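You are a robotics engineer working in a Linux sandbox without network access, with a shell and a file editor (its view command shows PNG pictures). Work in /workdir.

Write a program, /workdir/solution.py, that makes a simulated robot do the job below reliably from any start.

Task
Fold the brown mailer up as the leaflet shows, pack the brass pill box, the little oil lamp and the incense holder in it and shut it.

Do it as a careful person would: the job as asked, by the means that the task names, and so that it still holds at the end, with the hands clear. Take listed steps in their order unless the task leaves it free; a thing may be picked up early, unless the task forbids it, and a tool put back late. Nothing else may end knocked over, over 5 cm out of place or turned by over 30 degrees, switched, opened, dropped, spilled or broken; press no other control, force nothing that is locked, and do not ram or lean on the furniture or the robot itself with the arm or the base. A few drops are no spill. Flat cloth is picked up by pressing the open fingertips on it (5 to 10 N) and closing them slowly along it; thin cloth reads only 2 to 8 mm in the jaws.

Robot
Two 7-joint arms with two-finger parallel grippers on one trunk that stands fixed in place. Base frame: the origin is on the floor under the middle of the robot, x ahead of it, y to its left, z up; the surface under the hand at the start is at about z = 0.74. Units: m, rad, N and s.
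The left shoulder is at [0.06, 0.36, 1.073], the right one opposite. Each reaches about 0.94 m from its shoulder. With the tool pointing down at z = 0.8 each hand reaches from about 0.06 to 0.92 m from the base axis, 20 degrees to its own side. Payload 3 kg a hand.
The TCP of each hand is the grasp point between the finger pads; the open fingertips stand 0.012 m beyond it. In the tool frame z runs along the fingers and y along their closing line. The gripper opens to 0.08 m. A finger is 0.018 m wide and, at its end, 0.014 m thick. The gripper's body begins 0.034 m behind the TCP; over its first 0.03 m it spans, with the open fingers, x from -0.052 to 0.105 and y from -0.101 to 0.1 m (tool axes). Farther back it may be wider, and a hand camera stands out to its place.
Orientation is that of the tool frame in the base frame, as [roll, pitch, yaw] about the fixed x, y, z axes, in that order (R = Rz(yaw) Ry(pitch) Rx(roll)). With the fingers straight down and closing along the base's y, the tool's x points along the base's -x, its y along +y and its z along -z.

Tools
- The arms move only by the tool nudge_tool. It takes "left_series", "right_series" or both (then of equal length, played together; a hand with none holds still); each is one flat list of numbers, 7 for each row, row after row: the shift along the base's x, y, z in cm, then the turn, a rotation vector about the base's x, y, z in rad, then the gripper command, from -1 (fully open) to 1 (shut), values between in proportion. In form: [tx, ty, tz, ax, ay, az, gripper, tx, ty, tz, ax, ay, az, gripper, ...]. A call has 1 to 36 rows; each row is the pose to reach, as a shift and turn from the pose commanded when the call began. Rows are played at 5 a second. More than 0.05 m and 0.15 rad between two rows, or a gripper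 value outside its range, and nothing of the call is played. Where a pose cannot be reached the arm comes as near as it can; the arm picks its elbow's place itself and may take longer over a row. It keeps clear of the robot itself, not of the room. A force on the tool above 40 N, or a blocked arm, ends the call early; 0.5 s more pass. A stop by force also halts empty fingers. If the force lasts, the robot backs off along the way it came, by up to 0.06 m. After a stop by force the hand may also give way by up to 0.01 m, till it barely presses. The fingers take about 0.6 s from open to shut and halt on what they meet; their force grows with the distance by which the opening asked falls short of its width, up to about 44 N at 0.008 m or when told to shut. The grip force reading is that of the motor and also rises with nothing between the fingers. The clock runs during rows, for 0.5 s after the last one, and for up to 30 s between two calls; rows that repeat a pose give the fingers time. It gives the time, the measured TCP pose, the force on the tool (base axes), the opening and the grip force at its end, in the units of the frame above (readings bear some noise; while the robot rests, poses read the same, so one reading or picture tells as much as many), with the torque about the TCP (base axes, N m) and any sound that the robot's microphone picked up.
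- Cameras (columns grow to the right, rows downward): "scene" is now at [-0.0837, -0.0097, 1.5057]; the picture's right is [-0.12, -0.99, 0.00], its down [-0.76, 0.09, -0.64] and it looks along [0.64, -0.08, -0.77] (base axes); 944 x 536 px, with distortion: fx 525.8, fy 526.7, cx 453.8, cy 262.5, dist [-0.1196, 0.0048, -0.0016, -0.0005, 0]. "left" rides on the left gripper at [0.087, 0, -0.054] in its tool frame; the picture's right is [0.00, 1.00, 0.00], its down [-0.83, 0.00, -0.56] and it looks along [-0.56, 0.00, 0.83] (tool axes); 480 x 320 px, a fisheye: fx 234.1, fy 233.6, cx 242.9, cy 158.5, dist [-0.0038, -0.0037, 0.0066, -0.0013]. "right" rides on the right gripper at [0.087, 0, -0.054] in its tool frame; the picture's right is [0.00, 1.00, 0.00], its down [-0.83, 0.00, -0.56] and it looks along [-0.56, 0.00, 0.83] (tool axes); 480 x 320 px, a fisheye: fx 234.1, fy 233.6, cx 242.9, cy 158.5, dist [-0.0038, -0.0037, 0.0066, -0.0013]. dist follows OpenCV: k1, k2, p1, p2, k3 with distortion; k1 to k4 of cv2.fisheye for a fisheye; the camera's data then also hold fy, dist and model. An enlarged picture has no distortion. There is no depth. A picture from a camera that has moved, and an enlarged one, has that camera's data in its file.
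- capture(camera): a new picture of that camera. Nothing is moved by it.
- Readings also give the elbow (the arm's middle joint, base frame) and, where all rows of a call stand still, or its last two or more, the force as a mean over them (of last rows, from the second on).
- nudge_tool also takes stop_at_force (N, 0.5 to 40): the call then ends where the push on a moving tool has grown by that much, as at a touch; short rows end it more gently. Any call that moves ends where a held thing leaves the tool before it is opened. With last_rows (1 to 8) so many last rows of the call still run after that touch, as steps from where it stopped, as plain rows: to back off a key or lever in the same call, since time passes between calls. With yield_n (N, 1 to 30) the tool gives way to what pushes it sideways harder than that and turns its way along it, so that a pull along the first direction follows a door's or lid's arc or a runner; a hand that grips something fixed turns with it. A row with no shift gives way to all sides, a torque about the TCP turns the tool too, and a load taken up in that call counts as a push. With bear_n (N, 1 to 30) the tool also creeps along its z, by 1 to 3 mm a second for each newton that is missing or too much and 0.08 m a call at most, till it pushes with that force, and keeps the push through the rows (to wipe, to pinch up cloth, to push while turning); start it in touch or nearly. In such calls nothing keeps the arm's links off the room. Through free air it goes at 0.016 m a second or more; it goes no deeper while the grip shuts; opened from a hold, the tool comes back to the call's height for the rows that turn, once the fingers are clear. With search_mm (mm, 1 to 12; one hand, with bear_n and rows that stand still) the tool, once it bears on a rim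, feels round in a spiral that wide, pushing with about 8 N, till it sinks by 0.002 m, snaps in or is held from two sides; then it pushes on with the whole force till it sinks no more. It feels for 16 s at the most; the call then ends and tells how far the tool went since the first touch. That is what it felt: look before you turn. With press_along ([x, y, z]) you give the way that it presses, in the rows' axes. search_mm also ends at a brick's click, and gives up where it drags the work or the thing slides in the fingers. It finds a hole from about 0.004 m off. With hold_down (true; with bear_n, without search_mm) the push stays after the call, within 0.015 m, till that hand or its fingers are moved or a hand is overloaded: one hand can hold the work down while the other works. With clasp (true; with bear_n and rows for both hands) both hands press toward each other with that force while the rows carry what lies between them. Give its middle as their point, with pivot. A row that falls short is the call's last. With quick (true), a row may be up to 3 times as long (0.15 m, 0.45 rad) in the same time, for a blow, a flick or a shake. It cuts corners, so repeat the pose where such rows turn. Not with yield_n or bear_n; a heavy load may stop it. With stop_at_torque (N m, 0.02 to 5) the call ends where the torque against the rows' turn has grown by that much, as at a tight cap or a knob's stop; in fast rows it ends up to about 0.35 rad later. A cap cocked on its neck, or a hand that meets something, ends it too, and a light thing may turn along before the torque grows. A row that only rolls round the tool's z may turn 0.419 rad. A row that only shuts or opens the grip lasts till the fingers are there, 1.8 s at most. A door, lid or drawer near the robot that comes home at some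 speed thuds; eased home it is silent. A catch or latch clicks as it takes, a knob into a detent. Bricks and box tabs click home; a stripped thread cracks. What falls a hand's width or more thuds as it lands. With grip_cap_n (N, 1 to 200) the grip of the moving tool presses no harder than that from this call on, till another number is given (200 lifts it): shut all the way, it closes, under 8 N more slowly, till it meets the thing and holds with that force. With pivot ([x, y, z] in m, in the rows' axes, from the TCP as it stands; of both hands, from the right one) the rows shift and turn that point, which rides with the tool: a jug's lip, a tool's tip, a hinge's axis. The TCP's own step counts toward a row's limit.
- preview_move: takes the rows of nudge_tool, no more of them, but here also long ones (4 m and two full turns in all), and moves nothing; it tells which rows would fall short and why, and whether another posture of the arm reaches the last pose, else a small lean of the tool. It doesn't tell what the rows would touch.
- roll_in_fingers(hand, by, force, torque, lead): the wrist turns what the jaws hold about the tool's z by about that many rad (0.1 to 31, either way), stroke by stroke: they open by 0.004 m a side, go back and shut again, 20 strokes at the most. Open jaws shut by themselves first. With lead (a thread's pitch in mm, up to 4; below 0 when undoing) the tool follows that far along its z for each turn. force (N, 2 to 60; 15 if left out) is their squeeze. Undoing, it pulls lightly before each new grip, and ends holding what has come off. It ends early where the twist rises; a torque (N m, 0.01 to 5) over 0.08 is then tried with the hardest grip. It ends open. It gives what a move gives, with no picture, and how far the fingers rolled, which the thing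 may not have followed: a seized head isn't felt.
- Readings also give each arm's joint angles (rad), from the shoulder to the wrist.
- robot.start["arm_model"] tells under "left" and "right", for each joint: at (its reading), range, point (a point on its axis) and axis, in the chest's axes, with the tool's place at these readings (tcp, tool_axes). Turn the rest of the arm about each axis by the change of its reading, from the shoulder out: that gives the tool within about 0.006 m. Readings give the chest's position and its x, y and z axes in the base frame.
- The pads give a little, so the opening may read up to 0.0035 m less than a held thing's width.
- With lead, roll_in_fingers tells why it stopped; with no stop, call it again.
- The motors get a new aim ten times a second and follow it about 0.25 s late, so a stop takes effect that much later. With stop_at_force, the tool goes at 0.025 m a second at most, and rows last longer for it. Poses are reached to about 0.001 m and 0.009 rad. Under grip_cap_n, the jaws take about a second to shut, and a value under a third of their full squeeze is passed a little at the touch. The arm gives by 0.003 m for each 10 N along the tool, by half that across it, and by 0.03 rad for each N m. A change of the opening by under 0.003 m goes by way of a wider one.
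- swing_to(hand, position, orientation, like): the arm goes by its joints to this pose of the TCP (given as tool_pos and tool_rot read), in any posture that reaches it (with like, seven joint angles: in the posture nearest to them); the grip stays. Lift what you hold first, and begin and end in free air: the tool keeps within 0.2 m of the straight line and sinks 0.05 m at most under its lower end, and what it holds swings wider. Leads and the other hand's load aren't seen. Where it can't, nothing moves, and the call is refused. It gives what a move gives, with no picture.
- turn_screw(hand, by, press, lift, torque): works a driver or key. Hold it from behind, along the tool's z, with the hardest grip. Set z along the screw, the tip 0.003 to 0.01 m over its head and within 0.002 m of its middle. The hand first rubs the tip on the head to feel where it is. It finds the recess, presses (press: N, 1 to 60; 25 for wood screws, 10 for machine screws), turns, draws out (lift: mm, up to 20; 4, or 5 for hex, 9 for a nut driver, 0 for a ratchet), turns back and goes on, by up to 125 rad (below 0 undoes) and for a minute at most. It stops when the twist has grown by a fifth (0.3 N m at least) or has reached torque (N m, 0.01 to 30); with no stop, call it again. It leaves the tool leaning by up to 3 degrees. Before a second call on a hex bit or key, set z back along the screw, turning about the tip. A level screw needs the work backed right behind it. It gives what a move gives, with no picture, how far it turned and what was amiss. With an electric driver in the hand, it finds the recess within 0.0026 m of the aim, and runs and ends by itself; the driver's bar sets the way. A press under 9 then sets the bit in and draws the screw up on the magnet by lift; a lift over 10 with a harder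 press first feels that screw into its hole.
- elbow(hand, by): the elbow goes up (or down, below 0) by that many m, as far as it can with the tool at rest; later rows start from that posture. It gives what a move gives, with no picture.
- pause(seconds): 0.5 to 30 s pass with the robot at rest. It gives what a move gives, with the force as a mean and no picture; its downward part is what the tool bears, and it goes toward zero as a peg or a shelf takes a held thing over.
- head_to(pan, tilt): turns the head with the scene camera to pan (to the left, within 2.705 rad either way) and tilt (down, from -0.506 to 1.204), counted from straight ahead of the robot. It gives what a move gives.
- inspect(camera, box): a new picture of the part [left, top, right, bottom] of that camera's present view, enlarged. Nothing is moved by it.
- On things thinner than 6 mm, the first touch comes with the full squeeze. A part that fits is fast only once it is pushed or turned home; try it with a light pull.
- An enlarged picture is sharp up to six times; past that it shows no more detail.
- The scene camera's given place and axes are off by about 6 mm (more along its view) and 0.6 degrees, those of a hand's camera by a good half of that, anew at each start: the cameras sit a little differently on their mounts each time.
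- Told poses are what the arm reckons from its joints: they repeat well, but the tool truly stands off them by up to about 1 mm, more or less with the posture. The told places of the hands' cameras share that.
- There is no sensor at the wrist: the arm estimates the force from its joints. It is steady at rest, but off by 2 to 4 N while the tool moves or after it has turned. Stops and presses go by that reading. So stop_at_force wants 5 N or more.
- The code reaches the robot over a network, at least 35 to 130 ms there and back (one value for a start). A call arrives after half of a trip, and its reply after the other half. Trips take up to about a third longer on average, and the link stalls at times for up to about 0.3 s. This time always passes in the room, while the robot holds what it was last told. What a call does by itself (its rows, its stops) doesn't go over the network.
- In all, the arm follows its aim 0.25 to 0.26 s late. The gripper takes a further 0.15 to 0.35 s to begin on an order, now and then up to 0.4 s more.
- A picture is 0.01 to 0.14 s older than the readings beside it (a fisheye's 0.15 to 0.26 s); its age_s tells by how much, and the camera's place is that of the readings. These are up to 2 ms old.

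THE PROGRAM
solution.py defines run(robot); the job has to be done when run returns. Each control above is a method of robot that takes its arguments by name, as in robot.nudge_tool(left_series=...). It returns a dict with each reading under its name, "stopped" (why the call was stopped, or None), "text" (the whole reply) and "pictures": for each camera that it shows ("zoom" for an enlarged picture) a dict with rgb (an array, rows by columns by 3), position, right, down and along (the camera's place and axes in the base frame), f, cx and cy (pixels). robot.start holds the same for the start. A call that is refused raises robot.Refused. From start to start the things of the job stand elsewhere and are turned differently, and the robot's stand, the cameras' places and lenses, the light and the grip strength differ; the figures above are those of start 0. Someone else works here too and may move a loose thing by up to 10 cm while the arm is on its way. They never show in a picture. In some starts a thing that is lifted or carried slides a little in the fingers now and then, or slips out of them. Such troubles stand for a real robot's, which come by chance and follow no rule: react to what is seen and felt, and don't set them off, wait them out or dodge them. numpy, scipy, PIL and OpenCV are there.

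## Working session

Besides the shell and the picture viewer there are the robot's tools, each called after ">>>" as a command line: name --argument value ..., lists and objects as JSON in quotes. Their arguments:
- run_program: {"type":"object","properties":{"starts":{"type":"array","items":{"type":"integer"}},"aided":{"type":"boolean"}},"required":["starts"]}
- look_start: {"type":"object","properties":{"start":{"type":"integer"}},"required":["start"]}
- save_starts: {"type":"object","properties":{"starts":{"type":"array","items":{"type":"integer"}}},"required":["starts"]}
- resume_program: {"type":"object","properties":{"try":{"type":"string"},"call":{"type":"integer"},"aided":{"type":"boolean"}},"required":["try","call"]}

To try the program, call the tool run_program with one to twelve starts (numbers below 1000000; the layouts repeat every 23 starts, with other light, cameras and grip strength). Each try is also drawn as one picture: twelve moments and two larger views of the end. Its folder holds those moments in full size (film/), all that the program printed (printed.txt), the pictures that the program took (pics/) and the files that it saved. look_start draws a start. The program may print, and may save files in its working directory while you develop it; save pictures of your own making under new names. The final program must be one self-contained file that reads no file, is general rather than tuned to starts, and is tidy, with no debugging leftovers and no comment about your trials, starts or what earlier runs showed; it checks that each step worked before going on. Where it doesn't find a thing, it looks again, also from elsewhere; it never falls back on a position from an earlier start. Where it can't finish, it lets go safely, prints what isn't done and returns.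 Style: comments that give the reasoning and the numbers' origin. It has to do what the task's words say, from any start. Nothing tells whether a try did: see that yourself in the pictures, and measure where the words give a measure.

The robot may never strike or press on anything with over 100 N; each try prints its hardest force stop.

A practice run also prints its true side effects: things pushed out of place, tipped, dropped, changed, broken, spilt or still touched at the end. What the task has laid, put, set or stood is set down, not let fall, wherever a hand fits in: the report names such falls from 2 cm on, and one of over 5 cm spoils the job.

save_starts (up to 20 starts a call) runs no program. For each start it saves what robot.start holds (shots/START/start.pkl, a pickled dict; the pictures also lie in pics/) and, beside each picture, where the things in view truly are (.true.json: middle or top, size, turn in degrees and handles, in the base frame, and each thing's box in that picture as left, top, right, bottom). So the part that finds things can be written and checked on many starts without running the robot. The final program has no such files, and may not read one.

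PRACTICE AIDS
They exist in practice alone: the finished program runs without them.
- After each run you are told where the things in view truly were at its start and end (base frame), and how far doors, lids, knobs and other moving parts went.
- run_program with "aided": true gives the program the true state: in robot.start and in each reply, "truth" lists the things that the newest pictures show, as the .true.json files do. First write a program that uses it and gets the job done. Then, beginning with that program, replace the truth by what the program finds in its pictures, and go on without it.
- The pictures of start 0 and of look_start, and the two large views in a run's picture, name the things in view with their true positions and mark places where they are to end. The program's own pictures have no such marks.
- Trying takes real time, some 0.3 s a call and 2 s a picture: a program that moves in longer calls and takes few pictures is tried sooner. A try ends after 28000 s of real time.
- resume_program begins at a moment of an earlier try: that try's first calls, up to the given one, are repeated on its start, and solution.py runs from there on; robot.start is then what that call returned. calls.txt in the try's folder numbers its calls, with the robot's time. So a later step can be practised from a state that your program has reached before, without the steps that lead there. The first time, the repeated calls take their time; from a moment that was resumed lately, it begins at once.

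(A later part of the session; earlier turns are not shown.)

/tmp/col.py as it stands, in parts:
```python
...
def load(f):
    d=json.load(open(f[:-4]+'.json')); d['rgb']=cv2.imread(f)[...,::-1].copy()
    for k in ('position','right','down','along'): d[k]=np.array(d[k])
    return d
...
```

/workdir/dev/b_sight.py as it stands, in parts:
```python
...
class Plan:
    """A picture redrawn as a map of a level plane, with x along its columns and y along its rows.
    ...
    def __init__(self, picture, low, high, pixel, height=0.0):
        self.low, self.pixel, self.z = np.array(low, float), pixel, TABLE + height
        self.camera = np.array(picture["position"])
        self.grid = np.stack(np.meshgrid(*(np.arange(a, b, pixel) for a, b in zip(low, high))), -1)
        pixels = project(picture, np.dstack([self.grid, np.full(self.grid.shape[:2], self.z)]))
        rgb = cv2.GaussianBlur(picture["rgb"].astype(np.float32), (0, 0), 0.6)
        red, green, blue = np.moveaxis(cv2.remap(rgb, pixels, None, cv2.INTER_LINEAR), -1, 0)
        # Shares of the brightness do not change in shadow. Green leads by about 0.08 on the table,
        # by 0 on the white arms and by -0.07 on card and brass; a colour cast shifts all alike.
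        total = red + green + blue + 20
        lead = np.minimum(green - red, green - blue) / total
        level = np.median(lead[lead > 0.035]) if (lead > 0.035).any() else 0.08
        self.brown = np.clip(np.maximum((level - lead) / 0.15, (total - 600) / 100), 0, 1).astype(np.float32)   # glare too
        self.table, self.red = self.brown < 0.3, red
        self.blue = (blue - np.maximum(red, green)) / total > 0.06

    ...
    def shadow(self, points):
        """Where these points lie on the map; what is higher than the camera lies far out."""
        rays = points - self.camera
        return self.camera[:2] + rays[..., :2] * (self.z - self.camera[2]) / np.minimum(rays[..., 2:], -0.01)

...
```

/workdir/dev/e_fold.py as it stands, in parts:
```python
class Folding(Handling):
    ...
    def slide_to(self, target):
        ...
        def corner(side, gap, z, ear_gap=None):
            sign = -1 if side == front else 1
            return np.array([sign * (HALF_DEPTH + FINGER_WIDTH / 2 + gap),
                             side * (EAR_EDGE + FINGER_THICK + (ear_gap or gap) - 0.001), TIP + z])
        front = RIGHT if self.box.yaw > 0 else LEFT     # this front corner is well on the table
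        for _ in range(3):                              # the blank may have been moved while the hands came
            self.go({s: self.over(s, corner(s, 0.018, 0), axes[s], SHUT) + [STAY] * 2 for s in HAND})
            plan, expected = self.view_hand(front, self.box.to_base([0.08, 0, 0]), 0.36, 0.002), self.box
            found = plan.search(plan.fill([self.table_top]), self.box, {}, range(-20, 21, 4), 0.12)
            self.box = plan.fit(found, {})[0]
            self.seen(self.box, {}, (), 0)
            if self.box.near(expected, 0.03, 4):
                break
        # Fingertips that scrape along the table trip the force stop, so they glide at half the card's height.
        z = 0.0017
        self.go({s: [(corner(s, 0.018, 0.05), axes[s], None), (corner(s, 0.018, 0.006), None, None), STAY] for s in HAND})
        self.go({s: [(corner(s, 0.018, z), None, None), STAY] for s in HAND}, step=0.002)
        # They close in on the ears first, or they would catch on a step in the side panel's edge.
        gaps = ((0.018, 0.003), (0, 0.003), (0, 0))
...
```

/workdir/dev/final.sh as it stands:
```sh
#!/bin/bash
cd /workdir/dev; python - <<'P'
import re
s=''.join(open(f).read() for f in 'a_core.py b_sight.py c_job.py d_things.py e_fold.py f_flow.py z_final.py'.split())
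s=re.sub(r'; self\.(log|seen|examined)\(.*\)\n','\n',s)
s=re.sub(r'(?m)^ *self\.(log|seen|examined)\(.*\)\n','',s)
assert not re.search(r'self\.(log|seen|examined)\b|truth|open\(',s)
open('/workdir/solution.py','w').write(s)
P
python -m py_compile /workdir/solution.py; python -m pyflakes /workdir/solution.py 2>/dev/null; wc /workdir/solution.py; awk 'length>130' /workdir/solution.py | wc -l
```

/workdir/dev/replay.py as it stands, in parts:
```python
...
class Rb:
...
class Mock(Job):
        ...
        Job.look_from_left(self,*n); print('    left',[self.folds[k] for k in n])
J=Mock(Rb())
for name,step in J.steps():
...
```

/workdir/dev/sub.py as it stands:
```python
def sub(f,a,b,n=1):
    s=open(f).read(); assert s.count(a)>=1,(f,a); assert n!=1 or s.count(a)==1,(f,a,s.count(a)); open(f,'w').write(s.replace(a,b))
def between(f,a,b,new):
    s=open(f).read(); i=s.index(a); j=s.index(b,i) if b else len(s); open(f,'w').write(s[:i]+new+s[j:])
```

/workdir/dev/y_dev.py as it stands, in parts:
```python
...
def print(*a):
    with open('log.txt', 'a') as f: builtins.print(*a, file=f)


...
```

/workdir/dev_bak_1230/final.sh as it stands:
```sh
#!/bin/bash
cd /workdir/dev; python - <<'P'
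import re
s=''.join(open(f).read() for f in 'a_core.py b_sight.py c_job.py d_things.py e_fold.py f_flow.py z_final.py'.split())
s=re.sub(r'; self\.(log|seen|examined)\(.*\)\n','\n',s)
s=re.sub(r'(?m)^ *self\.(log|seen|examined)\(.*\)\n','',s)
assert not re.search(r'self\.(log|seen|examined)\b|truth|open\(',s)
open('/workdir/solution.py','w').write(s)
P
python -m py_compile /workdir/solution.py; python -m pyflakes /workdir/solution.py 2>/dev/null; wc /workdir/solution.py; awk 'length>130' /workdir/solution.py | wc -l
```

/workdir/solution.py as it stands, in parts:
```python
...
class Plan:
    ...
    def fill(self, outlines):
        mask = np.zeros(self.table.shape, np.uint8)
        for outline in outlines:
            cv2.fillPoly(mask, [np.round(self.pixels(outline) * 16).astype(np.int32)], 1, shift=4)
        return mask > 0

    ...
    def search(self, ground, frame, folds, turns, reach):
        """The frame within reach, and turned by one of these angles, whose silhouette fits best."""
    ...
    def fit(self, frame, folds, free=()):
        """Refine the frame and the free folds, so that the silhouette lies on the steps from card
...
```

```bash
cd /workdir && sed -n 875,1272p solution.py
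```

```text
            inward = R[:, 2] if angle < 55 else -along
            return edge + 0.012 * inward - R @ [-FINGER_WIDTH / 2, 0, TIP], R, width
        flat = self.folds.get("front wall", 0) < 25     # else there is room under its edge already
        if flat and not self.box.near(self.work_place(), 0.006, 2):
            self.line_up()
        first = 0 if flat else 20
        p = pusher(first)[0] - flat * 0.022 * UP
        # The wrist leans only before the robot's middle; nearer its shoulder the elbow can't bend enough.
        self.go({RIGHT: self.over(RIGHT, [-0.06, 0], aim(RIGHT, 180), width) + [
            (p + [0.02, 0, 0.1], R, width), (p + [-0.02, 0, 0.05], R, width), (p + [-0.02, 0, 0], R, width)]})
        self.press(LEFT, 0.02, 0, aim(LEFT, 0, back=18), width, 0.005)
        self.go({RIGHT: [(p, R, width)]})
        self.go({RIGHT: [pusher(a) for a in (*range(first, 100, 5), *range(102, 155, 4))] + SETTING}, step=0.006)
        self.go({RIGHT: [pusher(a) for a in range(150, 60, -8)]})
        self.let_go(LEFT)
        self.go({RIGHT: [(self.at(RIGHT) + [-0.01, 0, 0.03], None, None), ([-0.09, -0.03, CLEAR], aim(RIGHT, 180), None)],
                 LEFT: [(self.at(LEFT) + 0.07 * UP, None, None), ([0.02, 0.25, CLEAR], aim(LEFT, 60), None)]})

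    def pinch(self, side, p, R):
        """Shut the fingers on a single layer of card at (p, R)."""
        self.go({side: [(p, R, 0.015), STAY, (p, R, SHUT)] + [STAY] * 4})
        if not 0.0015 < self.width(side) < 0.005:
            raise Stopped("the fingers missed the card")

    def pinch_front_wall(self, side, v, out=0):
        """Take the front wall between the fingers; this stands it upright and draws the blank in line."""
        R, p = aim(side, 90, out=out), np.array([-HALF_DEPTH, v, 0.05])
        self.go({side: self.over(side, p - [0.008, 0, 0], R, 0.06) + [(p - [0.008, 0, 0], R, 0.06), STAY]})
        self.pinch(side, p, R)
        return p, R

    @staticmethod
    def rolled(p, R, pivot, angle):
        """The way point at which a hand that pinches at (p, R) has rolled the blank about the line v = pivot."""
        edge, roll = np.array([0, pivot, 0]), turn("u", angle)
        return edge + roll @ (p - edge), roll @ R, SHUT

    def fold_back_wall(self):
        """The left hand tips the blank up by its front wall, so that the right hand can reach
        under the lid's wing from the side and, as a level peg, carry lid and back wall over."""
        R_peg = aim(RIGHT, 270, out=80)

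        def peg(angle, v=-0.107):
            reach = np.interp(angle, [50, 100], [0.136, 0.122])
            along = np.array([np.cos(np.radians(angle)), 0, np.sin(np.radians(angle))])
            outward = np.array([along[2], 0, -along[0]])
            half = abs(outward[0]) * FINGER_THICK + abs(outward[2]) * FINGER_WIDTH / 2
            tips = np.array([HALF_DEPTH, v, CARD / 2]) + reach * along + (half + CARD / 2) * outward
            return tips - TIP * R_peg[:, 2], R_peg, SHUT
        R_hook = aim(RIGHT, 270, out=45)
        hook = standing(R_hook, SHUT, 0.187, -WING_EDGE + 0.01, 0.003)
        self.go({RIGHT: self.over(RIGHT, [0.0, -0.3], aim(RIGHT, 180), SHUT, 0.16)
                 + [(hook + [0, -0.04, 0.1], R_hook, SHUT)]})
        if self.folds.get("back wall", 0) < 35:
            p, R = self.pinch_front_wall(LEFT, 0.03)
            self.go({LEFT: [self.rolled(p, R, PANEL_EDGE, -8), STAY]}, step=0.01)
            self.go({RIGHT: [(hook + [0, -0.04, 0], None, None), (hook, None, None), STAY]})
            self.go({RIGHT: [peg(30), STAY], LEFT: [(p, R, SHUT)]}, step=0.008)
            self.go({LEFT: [(None, None, 0.05), STAY, STAY]})
            # The fresh crease is stiff, and only a hand on the floor keeps the blank from tipping.
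            self.press(LEFT, -0.012, 0, aim(LEFT, 180, back=-10), 0.06, 0.005)
            self.go({RIGHT: [peg(a) for a in range(35, 101, 5)] + [STAY] * 20})
            self.go({RIGHT: [peg(a) for a in range(95, 34, -5)]})
            self.let_go(LEFT)
        else:
            self.go({RIGHT: [peg(30, -0.18), peg(30)]})
        # Beyond upright the lid sweeps over the floor, so the side panel is held instead.
        self.press(LEFT, 0, 0.2, aim(LEFT, 90, out=18), 0.074, 0.008)
        self.go({RIGHT: [peg(a) for a in (*range(40, 131, 5), 134, 138, 142)] + SETTING})
        self.go({RIGHT: [peg(a) for a in range(140, 64, -5)] + [peg(65, -0.2)]})
        self.let_go(LEFT)

    def hold_front_wall(self, side):
        """Pinch the front wall near this side, leaning out to leave the other hand room."""
        walled = self.folds.get(HAND[side] + " side wall", 0) > 45
        p, R = self.pinch_front_wall(side, side * (0.05 if walled else 0.07), out=30)
        self.go({side: [(p - 0.001 * UP, R, SHUT)]})
        self.pressing.add(side)
        return p, R

    def release_front_wall(self, side):
        self.pressing.discard(side)
        here = self.at(side)
        # The wrist stands up on the way out, or it would come too near its own shoulder.
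        self.go({side: [(None, None, 0.045), STAY, STAY, (here + [0, side * 0.03, 0.05], None, None),
                        (here + [0, side * 0.2, 0.1], aim(side, 90), None)]})

    def fold_ears(self, side):
        """Swing both ears of this side far into the box, each with one finger of the open hand."""
        def finger(end, R, toward, angle, radius, back=0.0):
            """The finger that lies toward the given direction, against the outside of the front
            (end -1) or back (1) ear at this angle."""
            a = np.radians(angle)
            along = np.array([-end * np.sin(a), side * np.cos(a), 0])
            outward = np.array([end * np.cos(a), side * np.sin(a), 0])
            corners = np.array([[x * FINGER_WIDTH / 2, y * FINGER_THICK / 2, 0] for x in (-1, 1) for y in (-1, 1)]) @ R.T
            hinge = np.array([end * HALF_DEPTH + back, side * EAR_HINGE, 0.041])
            tip = hinge + radius * along + (CARD / 2 - (corners @ outward).min()) * outward
            return tip - R @ [0, np.sign(R[:, 1] @ toward) * (OPEN + FINGER_THICK) / 2, TIP], R, OPEN

        def front(angle):
            return finger(-1, aim(side, 180), [0, -side, 0], angle, 0.036)

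        def back(angle):
            # The lid's wing overhangs this ear, so the hand leans out and passes beside the wing.
            leaning = np.interp(angle, [0, 90], [0.012, 0.004])     # the back wall leans till the finger drags it up
            return finger(1, aim(side, 270, back=-8, out=60), [1, 0, 0], angle, 0.045, leaning)
        self.hold_front_wall(-side)
        start = front(-45)
        self.go({side: self.over(side, *start) + [start]})
        self.go({side: [front(a) for a in range(-40, 141, 10)] + SETTING})
        self.go({side: [front(a) for a in range(130, 59, -10)]})
        p, R, _ = start = back(-15)
        outside = p + [0, side * 0.045, 0]
        self.go({side: self.over(side, outside - [0.06, -side * 0.03, 0], R, OPEN, 0.11) + [(outside, R, None), start]})
        self.go({side: [back(a) for a in range(-10, 131, 10)] + SETTING})
        self.go({side: [back(a) for a in range(120, 59, -10)] + [(back(60)[0] + [0, side * 0.06, 0.06], None, None)]})
        self.release_front_wall(-side)
        self.held_at = self.box

    def raise_side_wall(self, side):
        """The other hand rolls the blank by its front wall, so that this one gets under the side
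        panel and stands it up."""
        R = turn("z", side * 12) @ aim(side, 270, out=45)

        def hook(angle):
            a = np.radians(angle)
            along, outward = np.array([0, side * np.cos(a), np.sin(a)]), np.array([0, side * np.sin(a), -np.cos(a)])
            edge = np.array([-0.01, side * HALF_WIDTH, CARD / 2]) + (PANEL_EDGE - HALF_WIDTH) * along + CARD / 2 * outward
            return edge + 0.015 * (R[:, 2] if angle < 45 else -along) - R @ [FINGER_WIDTH / 2, 0, TIP], R, SHUT
        p, R_grip = self.hold_front_wall(-side)
        outside = hook(11)[0] + [0, side * 0.035, 0]
        # It rolls on its far edge till the near one is 0.04 m up.
        far_edge = HALF_WIDTH if self.folds.get(HAND[-side] + " side wall", 0) > 45 else PANEL_EDGE
        self.go({side: self.over(side, outside, R, SHUT) + [(outside, R, SHUT)]})
        roll = side * np.degrees(0.04 / (PANEL_EDGE + far_edge))
        self.go({-side: [self.rolled(p, R_grip, -side * far_edge, roll), STAY]}, step=0.01)
        self.go({side: [hook(11), STAY]}, step=0.01)
        self.go({-side: [(p - 0.001 * UP, R_grip, SHUT)], side: [hook(20)]}, step=0.005)
        self.go({side: [hook(a) for a in range(25, 96, 5)] + [STAY] * 25})
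        self.go({side: [hook(a) for a in range(90, 44, -9)] + [(hook(45)[0] + [0, side * 0.04, 0.02], None, None)]})
        self.release_front_wall(-side)
        self.held_at = self.box

    def lock_side_wall(self, side):
        """One finger rolls the inner wall over and down; then both pinch the double wall."""
        def fingers(pad, z, width=0.036, lean=0):
            """The inner finger's pad at |v| = pad, its tip at this height; the wrist leans inward."""
            R = aim(side, 180, back=-10, out=-lean)
            return np.array([0, side * pad, z]) + side * width / 2 * R[:, 1] - TIP * R[:, 2], R, width

        def prop(angle):
            """The other hand behind the flap, with the back wall at this angle."""
            R, a = aim(-side, 90, out=30), np.radians(angle)
            tips = np.array([HALF_DEPTH + 0.21 * np.cos(a) + 0.017, -side * 0.055, 0.208 * np.sin(a)])
            return tips - TIP * R[:, 2], R, SHUT

        def clicks(path, grip):
            with suppress(Stopped):                     # a press that is too hard just ends early
                self.go({side: path + [STAY] * 5}, step=0.002, grip_cap_n=grip)
            return self.reading["text"].count("click")
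        self.hold_front_wall(-side)
        # The pad follows the panel's edge: it stands the wall up, rolls its top and takes the inner wall down.
        start = fingers(0.225, 0.075)
        self.go({side: self.over(side, *start, height=0.14) + [start]})
        self.go({side: [fingers(0.17, 0.085), fingers(0.125, 0.1)]}, step=0.008)
        self.go({side: [fingers(0.09, 0.098), fingers(0.078, 0.092), STAY]}, step=0.006)
        self.pressing.add(side)
        # A back wall that leans lifts its ear into the way of the wall top, so the other hand props it.
        self.release_front_wall(-side)
        p, R, _ = prop(58)
        outside = p - [0, side * 0.14, 0]
        self.go({-side: [(outside - [0.2, 0, 0], R, SHUT), (outside, None, None), prop(58)]})
        self.go({-side: [prop(a) for a in range(65, 96, 5)] + [STAY]}, step=0.01)
        self.go({side: [fingers(0.071, 0.081), fingers(0.068, 0.067), fingers(0.068, 0.03)]}, step=0.005)
        heard = 0
        for lean in (12, 15, 12, 15):
            # The tabs scrape over the floor and lift the inner wall by 2.4 mm. Pads that close level
            # would hold it down by friction, so they close along its rising path.
            self.go({side: [fingers(0.07, 0.028, 0.036, lean), STAY, fingers(0.085, 0.029, 0.019, lean), STAY, STAY,
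                            fingers(0.0975, 0.031, SHUT, lean)] + [STAY] * 4 + [fingers(0.095, 0.031, SHUT), STAY, STAY]},
                    step=0.005, grip_cap_n=200)
            heard += self.reading["text"].count("click")
            if self.width(side) > 0.012:                # three layers of card are 9 mm
                continue
            # With a light grip the fingers slide down, till the hand's body presses the tabs into their slots.
            heard += clicks([STAY] * 4 + [fingers(0.095, 0.015, SHUT)], 7)
            for _ in range(2):
                if heard < 2:
                    heard += clicks([STAY], 200) + clicks([STAY], 5)
            if heard:
                break
            self.go({side: [fingers(0.095, 0.026, SHUT)]}, step=0.003)
        else:
            raise Stopped("the tabs of the %s inner wall did not click" % HAND[side])
        clicks([fingers(0.095, 0.0135, SHUT)], 5)
        self.go({side: [fingers(0.095, 0.026, SHUT)]}, step=0.005)
        self.go({side: [(None, None, 0.035), STAY, STAY], -side: [prop(85), prop(75), (outside, None, None)]},
                grip_cap_n=200)
        self.pressing.clear()
        self.go({side: [(self.at(side) + 0.08 * UP, None, None), (self.at(side) + [0, side * 0.15, 0.12], None, None)]})

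    @staticmethod
    def on_lid(lid, along, off=0.0, flap=None):
        """A point this far along the lid (or, given its angle, along the flap) and off its middle plane."""
        hinge, Q = np.array([HALF_DEPTH, 0, 0.0642]), turn("v", -lid)
        if flap is not None:
            hinge, Q = hinge + Q @ [0, 0, 0.1098], turn("v", -lid - flap)
        return hinge + Q @ [off, 0, along]

    def fold_wing(self, side):
        """The other hand holds the upright lid by the top of its flap; a level peg sweeps the wing in."""
        def peg(angle):
            # Turned farther toward the robot, the arm's elbow would meet the trunk.
            R = turn("z", side * np.interp(angle, [30, 155], [0, 10])) @ aim(side, 270, out=75)
            a = np.radians(angle)
            along, outward = np.array([-np.sin(a), side * np.cos(a), 0]), np.array([np.cos(a), side * np.sin(a), 0])
            corners = tip_corners(R, SHUT)
            middle = corners.mean(0)
            hinge = np.array([HALF_DEPTH, side * WING_HINGE, 0.133])      # level with the wing's widest part
            tip = hinge + 0.04 * along + (CARD / 2 - ((corners - middle) @ outward).min()) * outward
            return tip - middle, R, SHUT
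        R_grip, grip = aim(-side, 90, out=30), np.array([HALF_DEPTH, -side * 0.05, 0.222])
        above = grip - 0.08 * R_grip[:, 2]
        self.go({-side: self.over(-side, above - [0.05, side * 0.12, 0], R_grip, 0.06, above[2])
                 + [(above, R_grip, 0.06), (grip, R_grip, 0.06)]})
        self.pinch(-side, grip, R_grip)
        self.go({-side: [(grip - 0.001 * UP, R_grip, SHUT)]})
        self.pressing.add(-side)
        p, R, _ = start = peg(-20)
        outside = p + [0, side * 0.05, 0]
        self.go({side: self.over(side, outside + [-0.05, side * 0.08, 0], R, SHUT, 0.15) + [(outside, R, SHUT), start]})
        self.go({side: [peg(a) for a in (*range(-10, 111, 10), *range(118, 159, 8))] + SETTING})
        self.go({side: [peg(a) for a in range(150, 69, -10)] + [(peg(70)[0] + [0, side * 0.12, 0.03], None, None)]})
        self.pressing.clear()
        self.go({-side: [(None, None, 0.04), STAY, STAY, (above, None, None), (above - [0.03, side * 0.14, 0], None, None)]})

    def fold_flap(self, side):
        """Pinch the flap from the side and turn it to a right angle only: it is to stay springy,
        since its push against the front wall holds the lid shut."""
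        def grip(flap, width, v=0.082, down=0.0):
            """The way point of a level hand at the side edge of the flap."""
            return self.on_lid(0, 0.044, flap=flap) + [0, side * v, -down], turn("v", -flap) @ aim(side, 270, out=85), width
        outside = grip(0, 0.05, 0.19)
        self.go({side: self.over(side, *outside, outside[0][2]) + [grip(0, 0.05), STAY]})
        self.pinch(side, *grip(0, SHUT)[:2])
        self.go({side: [grip(a, SHUT, down=0.002) for a in range(0, 91, 5)] + SETTING})
        self.go({side: [grip(a, SHUT, down=0.001) for a in range(85, 54, -5)]
                 + [grip(53, 0.016), STAY, STAY, STAY, grip(53, 0.016, 0.2)]})

    def steady(self, side):
        """The box is light enough to slide away, so both fingertips of a level hand bear on the
        top of its side wall, just outside of the wing's way."""
        R, width = aim(side, 270, out=85), 0.06
        p = standing(R, width, 0, side * 0.0945, WALL + CARD)
        outside = p + [0, side * 0.1, 0.02]
        self.go({side: self.over(side, outside, R, width) + [(outside, R, width), (p + 0.01 * UP, R, width)]})
        hold = p - 0.003 * UP, R, width                 # some 12 N
        self.go({side: [hold, STAY, STAY]}, step=0.003)
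        self.pressing.add(side)
        return hold

    def tuck_in(self, side):
        """One hand spans lid and flap. It bends the flap beyond square while it lowers the lid,
        so that the flap's edge passes inside the front wall, and then presses the lid home."""
        # The opening stays the same throughout: the gripper makes small changes by way of a wide one.
        R, width = aim(side, 90, back=-12), 0.045
        across, shift = turn("v", -12)[:, 0], -TIP * R[:, 2] - [0, side * 0.02, 0]

        def span(lid, flap, gap=0.0):
            """The near finger's edge on the flap, 36 mm from its crease, or as much nearer as it
            takes for the far finger's edge to lie on the lid."""
            near, crease = (self.on_lid(lid, along, CARD / 2 + gap, flap) for along in (0.036, 0))
            normal = turn("v", -lid)[:, 0]
            too_deep = (self.on_lid(lid, 0, CARD / 2) - near - width * across) @ normal
            near += max(too_deep, 0) * (crease - near) / ((crease - near) @ normal)
            return near + width / 2 * across + shift, R, width

        def push(lid):
            """The far finger stays on its spot of the lid: sliding would drag the box."""
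            return self.on_lid(lid, 0.064, CARD / 2) - OPEN / 2 * across + shift, R, OPEN

        def lead(path, step):
            """The robot takes the soft card for a held thing, and stops when it seems to leave."""
            for point in path:
                for tries_left in (2, 1, 0):
                    try:
                        self.go({side: [point], -side: [hold]}, step=step)
                        break
                    except Stopped as why:
                        if "left the tool" not in str(why) or not tries_left:
                            raise
        hold = self.steady(-side)
        lid, flap = self.folds.get("lid", 0), min(self.folds["flap"], 62)
        # With its flap outside, the lid springs back to 60 degrees or less.
        tucked = lid > 66
        p, _, opening = push(lid - 10) if tucked else span(lid, flap, 0.015)
        self.go({side: self.over(side, p + [0, side * 0.2, 0], R, opening, 0.26)
                 + [(p + 0.04 * UP, R, opening), (p, R, opening)]})
        if not tucked:
            # (lid, flap): the flap's edge comes down to the wall's top with the lid at 58 degrees, and
            # passes inside it from 107 on. Bent much beyond 121, the flap would lose its spring.
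            way = ((lid, flap), (15, 60), (28, 70), (36, 80)) if lid < 20 else ((lid, flap), (lid - 4, flap + 10), (42, 80))
            lead([span(*angles) for angles in way], 0.006)
            way = ((40, 90), (44, 102), (48, 113), (52, 120), (60, 120), (68, 115), (75, 110))
            lead([span(*angles) for angles in way], 0.003)
            lead([push(76)], 0.002)
        # The last degrees beyond shut are the arm's give under the 10 N or so that the flap's friction takes.
        angles = (*range(int(lid - 5) if tucked else 80, 93, 4), 94)
        self.go({side: [push(angle) for angle in angles] + SETTING}, step=0.003)
        self.go({side: [(self.at(side) + 0.06 * UP, None, None)]}, step=0.01)
        self.let_go(-side)
        self.go({-side: [(self.at(-side) + [0, -side * 0.15, 0.06], None, None)]})


ANY = -180             # as the least fold: it is measured, since the next move depends on it, but not judged


class Job(Folding):
    """The steps in the leaflet's order. A look at the mailer checks each of them."""

    def attempt(self, move, expected, least, from_left=()):
        """Make the move, which should leave the expected folds, till the panels named in least
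        are seen folded at least that far; those in from_left need the view from the side."""
        for _ in range(3):
            try:
                move()
            except Stopped as why:
                print("trying again:", why)
                self.withdraw()
            self.folds.update(expected)
            self.look(*least)
            if from_left:
                self.folds.update({name: expected[name] for name in from_left})
                self.look_from_left(*from_left)
            if all(self.folds[name] >= angle for name, angle in least.items()):
                return self.folds.update(expected)      # the creases repeat better than the pictures measure
        raise Failed("the card springs back or is missed")

    def find(self):
        self.look()
        self.line_up()

    def front_wall(self):
        # Folding it far over presses its ears on the side panels, which bends them back a little.
        expected = {"front wall": 87, "left front ear": -18, "right front ear": -18}
        self.attempt(self.fold_front_wall, expected, {"front wall": 50})

    def back_wall(self):
        self.attempt(self.fold_back_wall, {"back wall": 75}, {"back wall": 64})

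    def ears(self):
        def both_sides():
            self.fold_ears(LEFT)
            self.fold_ears(RIGHT)
        front, back = (["left " + ear, "right " + ear] for ear in ("front ear", "back ear"))
        least = {"back wall": 55, **dict.fromkeys(front + back, 50)}
        self.attempt(both_sides, dict.fromkeys(front + back, 80), least, front)

    def side_wall(self, side):
        names = ("side wall", "wall top", "inner wall", "front ear", "back ear")
        wall, top, inner, *ears = (HAND[side] + " " + name for name in names)
        self.attempt(partial(self.raise_side_wall, side), {wall: 48}, {wall: 38, "back wall": ANY})
        # Only its tabs hold the wall upright; without them it springs back to 55 degrees.
        locked = dict.fromkeys([wall, top, inner, "front wall", "back wall", *ears], 90)
        self.attempt(partial(self.lock_side_wall, side), locked, {wall: 78, top: ANY, inner: ANY, "back wall": ANY})

    def wings(self):
        for side, hand in HAND.items():
            self.attempt(partial(self.fold_wing, side), {hand + " wing": 93}, {hand + " wing": 75, "lid": ANY})

    def flap(self):
        self.attempt(partial(self.fold_flap, LEFT), {"flap": 52}, {"flap": 35, "lid": ANY})

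    def lid(self):
        self.attempt(partial(self.tuck_in, LEFT), {"lid": 90, "flap": 90}, {"lid": 80}, ["lid"])
        self.look()                      # with both hands clear, it must still stand there as a shut box

    def steps(self):
        return [("lining up the blank", self.find), ("the front wall", self.front_wall), ("the back wall", self.back_wall),
                ("the ears", self.ears), ("the right wall", partial(self.side_wall, RIGHT)),
                ("the left wall", partial(self.side_wall, LEFT)), ("packing", self.pack), ("the wings", self.wings),
                ("the flap", self.flap), ("shutting the lid", self.lid)]


def run(robot):
    job = Job(robot)
    steps = job.steps()
    for done, (_, step) in enumerate(steps):
        try:
            step()
        except (Failed, robot.Refused) as why:
            print("Gave up:", why, "- not done:", ", ".join(name for name, _ in steps[done:]))
            with suppress(Failed, robot.Refused):
                job.withdraw()
                job.stand_back(LEFT, RIGHT)
            return
    print("The mailer is folded, packed and shut.")
```

```bash
cd /workdir && python - <<'E'
import sys; sys.path.insert(0,'dev')
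from sub import sub
sub('dev/b_sight.py','''        # Shares of the brightness do not change in shadow. Green leads by about 0.08 on the table,
        # by 0 on the white arms and by -0.07 on card and brass; a colour cast shifts all alike.
''','''        # The table takes the camera's colour cast out: its red and blue are 0.78 of its green.
        greenish = (green > np.maximum(red, blue)) & (green > 0.56 * (red + blue) + 2)
        if greenish.any():
            red, blue = (colour * 0.78 / np.median(colour[greenish] / green[greenish]) for colour in (red, blue))
        # Shares of the brightness do not change in shadow. Green leads by about 0.08 on the table,
        # by 0 on the white arms and by -0.07 on card and brass.
''')
E
bash dev/final.sh; cp solution.py /tmp/new.py; nproc
cat > dev/cmp_replay.py <<'E'
"""Replay a run with a given program and dump every fit and identification."""
import sys,pickle
run,prog,out=sys.argv[1:4]
sys.argv=['x',run,prog]
src=open('/workdir/dev/replay.py').read()
src=src.replace("J=Mock(Rb())","""
LOG=[]
_f=Plan.fit; _i=Plan.identify; _t=Plan.things
def F(self,*a):
    r=_f(self,*a); LOG.append(('fit',J.robot.last,inspect.currentframe().f_back.f_code.co_name,r[0].x,r[0].y,r[0].yaw,r[2],dict(r[1]))); return r
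def I(self,*a):
    r=_i(self,*a); LOG.append(('id',J.robot.last,r)); return r
def T(self,*a):
    r=_t(self,*a); LOG.append(('things',J.robot.last,r)); return r
Plan.fit=F; Plan.identify=I; Plan.things=T
J=Mock(Rb())""")
exec(src)
pickle.dump(LOG,open(out,'wb'))
E
mkdir -p /tmp/cmp; time (for r in runs/06[68]_start*; do n=$(basename $r); echo "python dev/cmp_replay.py $r dev/final_068.py /tmp/cmp/$n.old > /tmp/cmp/$n.old.txt 2>&1"; echo "python dev/cmp_replay.py $r /tmp/new.py /tmp/cmp/$n.new > /tmp/cmp/$n.new.txt 2>&1"; done | OMP_NUM_THREADS=1 timeout 560 xargs -P $(nproc) -I{} bash -c "{}"); ls /tmp/cmp | wc -l
```

```text
 1276  9210 71572 /workdir/solution.py
0
2
80
real	3m24.920s
user	6m22.865s
sys	0m16.890s
```

```bash
cd /workdir && cat > dev/cmp_show.py <<'E'
import glob,pickle,numpy as np,os
for f in sorted(glob.glob('/tmp/cmp/*.old')):
    if not os.path.exists(f[:-3]+'new'): print(f,'no new'); continue
    a,b=(pickle.load(open(x,'rb')) for x in (f,f[:-3]+'new'))
    last=lambda L,k:{(e[1],e[2] if k=='fit' else 0):e for e in L if e[0]==k}
    A,B=last(a,'fit'),last(b,'fit'); ks=[k for k in A if k in B]
    d=[(np.hypot(A[k][3]-B[k][3],A[k][4]-B[k][4])*1e3,k[0][:-4],k[1]) for k in ks]
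    df=[(max([0]+[abs(A[k][7][n]-B[k][7].get(n,0)) for n in A[k][7]]),k[0][:-4]) for k in ks]
    ds=np.mean([B[k][6]-A[k][6] for k in ks])
    hs=lambda X:' '.join('%.2f'%X[k][6] for k in X if k[1]=='slide_to')
    I,J=last(a,'id'),last(b,'id'); bad=[(k[0],I[k][2] and I[k][2][0],J[k][2] and J[k][2][0]) for k in I if k in J and (I[k][2] and I[k][2][0])!=(J[k][2] and J[k][2][0])]
    di=max([0]+[np.linalg.norm(I[k][2][1]-J[k][2][1])*1e3 for k in I if k in J and I[k][2] and J[k][2]])
    T,U=last(a,'things'),last(b,'things'); dt=[(k[0][:-4],len(T[k][2]),len(U[k][2])) for k in T if k in U and len(T[k][2])!=len(U[k][2])]
    print(f[9:-4],len(a),len(b),'maxd %.1f %s %s'%max(d),'fold %.0f %s'%max(df),'dshare %.3f'%ds,'| hand',hs(A),'->',hs(B),'| id %.1f'%di,bad,dt,open(f[:-3]+'new.txt').read().count('END'))
E
python dev/cmp_show.py
```

```text
066_start76 69 69 maxd 0.4 214_scene match fold 0 180_scene dshare -0.001 | hand 0.30 0.18 -> 0.30 0.18 | id 0.9 [] [] 1
066_start77 53 53 maxd 0.9 068_left slide_to fold 17 193_scene dshare 0.005 | hand 0.38 0.22 -> 0.40 0.23 | id 0.4 [] [] 1
066_start78 80 80 maxd 2.7 051_right slide_to fold 10 210_scene dshare -0.000 | hand 0.48 0.21 -> 0.48 0.24 | id 0.2 [] [] 1
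066_start82 20 74 maxd 0.3 020_scene match fold 0 003_scene dshare 0.001 | hand 0.52 -> 0.50 0.32 | id 0.3 [] [] 1
066_start84 8 8 maxd 0.0 003_scene match fold 0 003_scene dshare 0.002 | hand  ->  | id 0.0 [] [] 1
066_start87 42 42 maxd 0.2 053_left slide_to fold 4 189_scene dshare 0.001 | hand 0.40 0.26 -> 0.40 0.25 | id 0.1 [] [] 1
066_start88 46 46 maxd 1.1 232_scene match fold 11 179_scene dshare -0.001 | hand 0.43 0.28 -> 0.42 0.27 | id 0.3 [] [] 1
066_start89 27 27 maxd 0.9 075_scene match fold 2 151_scene dshare 0.000 | hand 0.39 0.26 -> 0.37 0.26 | id 0.5 [] [] 1
066_start91 38 38 maxd 2.6 033_scene match fold 16 199_scene dshare 0.006 | hand 0.35 0.24 -> 0.34 0.24 | id 0.2 [] [] 1
066_start94 53 53 maxd 1.0 173_scene match fold 4 194_scene dshare -0.001 | hand 0.49 0.28 -> 0.48 0.28 | id 0.4 [] [] 1
068_start106 28 27 maxd 168.1 040_left slide_to fold 0 003_scene dshare 0.034 | hand 0.11 0.02 -> 0.34 | id 0.2 [] [] 1
068_start107 57 57 maxd 0.4 250_scene match fold 7 199_scene dshare -0.002 | hand 0.29 -> 0.29 | id 0.3 [] [] 1
068_start117 69 69 maxd 1.5 207_scene match fold 3 193_scene dshare 0.002 | hand 0.53 0.25 -> 0.53 0.26 | id 0.2 [] [] 1
068_start74 63 63 maxd 0.2 153_scene match fold 1 190_scene dshare -0.000 | hand 0.47 0.33 -> 0.47 0.33 | id 0.2 [] [] 1
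068_start79 54 54 maxd 0.8 232_scene match fold 2 175_scene dshare 0.003 | hand 0.52 0.29 -> 0.52 0.29 | id 0.1 [] [] 1
068_start80 69 69 maxd 0.4 152_left look_from_left fold 4 220_scene dshare -0.000 | hand 0.53 0.35 -> 0.52 0.36 | id 0.4 [] [] 1
068_start86 78 78 maxd 0.5 082_left slide_to fold 23 235_scene dshare -0.002 | hand 0.37 0.24 -> 0.37 0.19 | id 0.9 [] [] 1
068_start90 63 63 maxd 1.2 247_scene match fold 24 190_scene dshare -0.001 | hand 0.52 0.29 -> 0.48 0.29 | id 0.1 [] [] 1
068_start92 46 46 maxd 0.2 159_scene match fold 18 194_scene dshare -0.004 | hand 0.38 0.19 -> 0.38 0.17 | id 0.3 [] [] 1
068_start93 57 21 maxd 71.7 034_right slide_to fold 0 003_scene dshare 0.025 | hand 0.41 0.05 0.10 0.04 0.37 -> 0.40 0.20 | id 0.2 [] [] 1
```

```bash
cd /workdir && python - <<'E'
import glob,pickle,sys
for f in sorted(glob.glob('/tmp/cmp/*.old')):
    a,b=(pickle.load(open(x,'rb')) for x in (f,f[:-3]+'new'))
    last=lambda L:{(e[1],e[2]):e for e in L if e[0]=='fit'}
    A,B=last(a),last(b)
    for k in A:
        if k in B:
            d=[(n,round(A[k][7][n]),round(B[k][7].get(n,0))) for n in A[k][7] if abs(A[k][7][n]-B[k][7].get(n,0))>3]
            if d: print(f[9:-4],k[0],d)
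sys.path.insert(0,'dev')
from sub import sub
sub('dev/e_fold.py','''            found = plan.search(plan.fill([self.table_top]), self.box, {}, range(-20, 21, 4), 0.12)
            self.box = plan.fit(found, {})[0]
''','''            found, _, share = plan.fit(plan.search(plan.fill([self.table_top]), self.box, {}, range(-20, 21, 4), 0.12), {})
            if share > 0.14:                            # the hand sees a sixth to a half of the rim, if the fit is right
                self.box = found
''')
E
bash dev/final.sh; diff dev/final_068.py solution.py
```

```text
066_start77 193_scene.png [('right wall top', 101, 84), ('right inner wall', 89, 102)]
066_start77 229_scene.png [('left wall top', 98, 91)]
066_start78 175_scene.png [('right wall top', 102, 99), ('right inner wall', 87, 90)]
066_start78 210_scene.png [('left wall top', 90, 100), ('left inner wall', 98, 88)]
066_start87 189_scene.png [('right wall top', 100, 96)]
066_start88 179_scene.png [('right wall top', 102, 91), ('right inner wall', 86, 90)]
066_start91 163_scene.png [('right wall top', 100, 96)]
066_start91 199_scene.png [('left wall top', 78, 94), ('left inner wall', 90, 93)]
066_start94 194_scene.png [('right inner wall', 91, 86)]
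068_start107 199_scene.png [('left wall top', 85, 78)]
068_start117 193_scene.png [('right wall top', 99, 102)]
068_start80 220_scene.png [('left wall top', 91, 95), ('left inner wall', 98, 93)]
068_start86 235_scene.png [('left wall top', 78, 101)]
068_start90 190_scene.png [('right wall top', 102, 78), ('right inner wall', 79, 90)]
068_start90 224_scene.png [('left wall top', 78, 92), ('left inner wall', 90, 96)]
068_start92 194_scene.png [('left wall top', 96, 78)]
 1277  9233 71705 /workdir/solution.py
0
246a247,250
>         # The table takes the camera's colour cast out: its red and blue are 0.78 of its green.
>         greenish = (green > np.maximum(red, blue)) & (green > 0.56 * (red + blue) + 2)
>         if greenish.any():
>             red, blue = (colour * 0.78 / np.median(colour[greenish] / green[greenish]) for colour in (red, blue))
248c252
<         # by 0 on the white arms and by -0.07 on card and brass; a colour cast shifts all alike.
---
>         # by 0 on the white arms and by -0.07 on card and brass.
822,823c826,828
<             found = plan.search(plan.fill([self.table_top]), self.box, {}, range(-20, 21, 4), 0.12)
<             self.box = plan.fit(found, {})[0]
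---
>             found, _, share = plan.fit(plan.search(plan.fill([self.table_top]), self.box, {}, range(-20, 21, 4), 0.12), {})
>             if share > 0.14:                            # the hand sees a sixth to a half of the rim, if the fit is right
>                 self.box = found
```

>>> run_program --starts '[106]'

```text
start 106: the program ran to its end; ended at 776 s after 274 calls; force stops 0; side effects: none; picture: runs/069_start106/film.png
truly, at the start (base frame, m): brown mailer middle [0.55, -0.094, 0.741], turned -91.0 degrees; brass pill box middle [0.497, 0.211, 0.751], turned 107.0 degrees; brown mailer inside top [0.554, -0.094, 0.743], turned -91.0 degrees; little oil lamp middle [0.605, -0.428, 0.75], turned -88.0 degrees; incense holder middle [0.764, -0.279, 0.751], turned 145.0 degrees; brown mailer right front ear middle [0.461, -0.213, 0.741], turned to -0.0 degrees (shut 90.0, open 0.0); brown mailer right inner wall middle [0.546, -0.293, 0.741], turned to 0.0 degrees (shut 90.0, open 0.0); brown mailer right wall top middle [0.547, -0.259, 0.741], turned to 0.0 degrees (shut 90.0, open 0.0); brown mailer right outer wall middle [0.547, -0.224, 0.741], turned to -0.0 degrees (shut 90.0, open 0.0); brown mailer left inner wall middle [0.553, 0.105, 0.741], turned to 0.0 degrees (shut 90.0, open 0.0); brown mailer left wall top middle [0.553, 0.07, 0.741], turned to 0.0 degrees (shut 90.0, open 0.0); brown mailer left outer wall middle [0.552, 0.036, 0.741], turned to -0.0 degrees (shut 90.0, open 0.0); brown mailer left back ear middle [0.638, 0.024, 0.741], turned to 0.0 degrees (shut 90.0, open 0.0); brown mailer left front ear middle [0.465, 0.027, 0.741], turned to -0.0 degrees (shut 90.0, open 0.0); brown mailer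 left lid wing middle [0.726, 0.013, 0.741], turned to 0.0 degrees (shut 90.0, open 0.0); brown mailer front wall middle [0.462, -0.093, 0.741], turned to -0.0 degrees (shut 90.0, open 0.0)
truly, at the end (base frame, m): 
truly, parts that move: brown mailer right front ear turns from 90 (shut) to 0 (open) degrees: -0 at the start, -26.2 to 138.9 on the way, 89.5 at the end; brown mailer right inner wall turns from 90 (shut) to 0 (open) degrees: 0 at the start, 0 to 111.9 on the way, 93.7 at the end; brown mailer right wall top turns from 90 (shut) to 0 (open) degrees: 0 at the start, 0 to 99.4 on the way, 85.6 at the end; brown mailer right outer wall turns from 90 (shut) to 0 (open) degrees: -0 at the start, -0 to 90.4 on the way, 89.6 at the end; brown mailer left inner wall turns from 90 (shut) to 0 (open) degrees: 0 at the start, 0 to 119.3 on the way, 98.1 at the end; brown mailer left wall top turns from 90 (shut) to 0 (open) degrees: 0 at the start, -0.6 to 99.2 on the way, 81.2 at the end; brown mailer left outer wall turns from 90 (shut) to 0 (open) degrees: -0 at the start, -0 to 90.4 on the way, 89.6 at the end; brown mailer left back ear turns from 90 (shut) to 0 (open) degrees: 0 at the start, -1.4 to 127.8 on the way, 89.5 at the end
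The mailer is folded, packed and shut.
```

```bash
cd /workdir && cp solution.py dev/final_069.py
```

```text
(no output)
```

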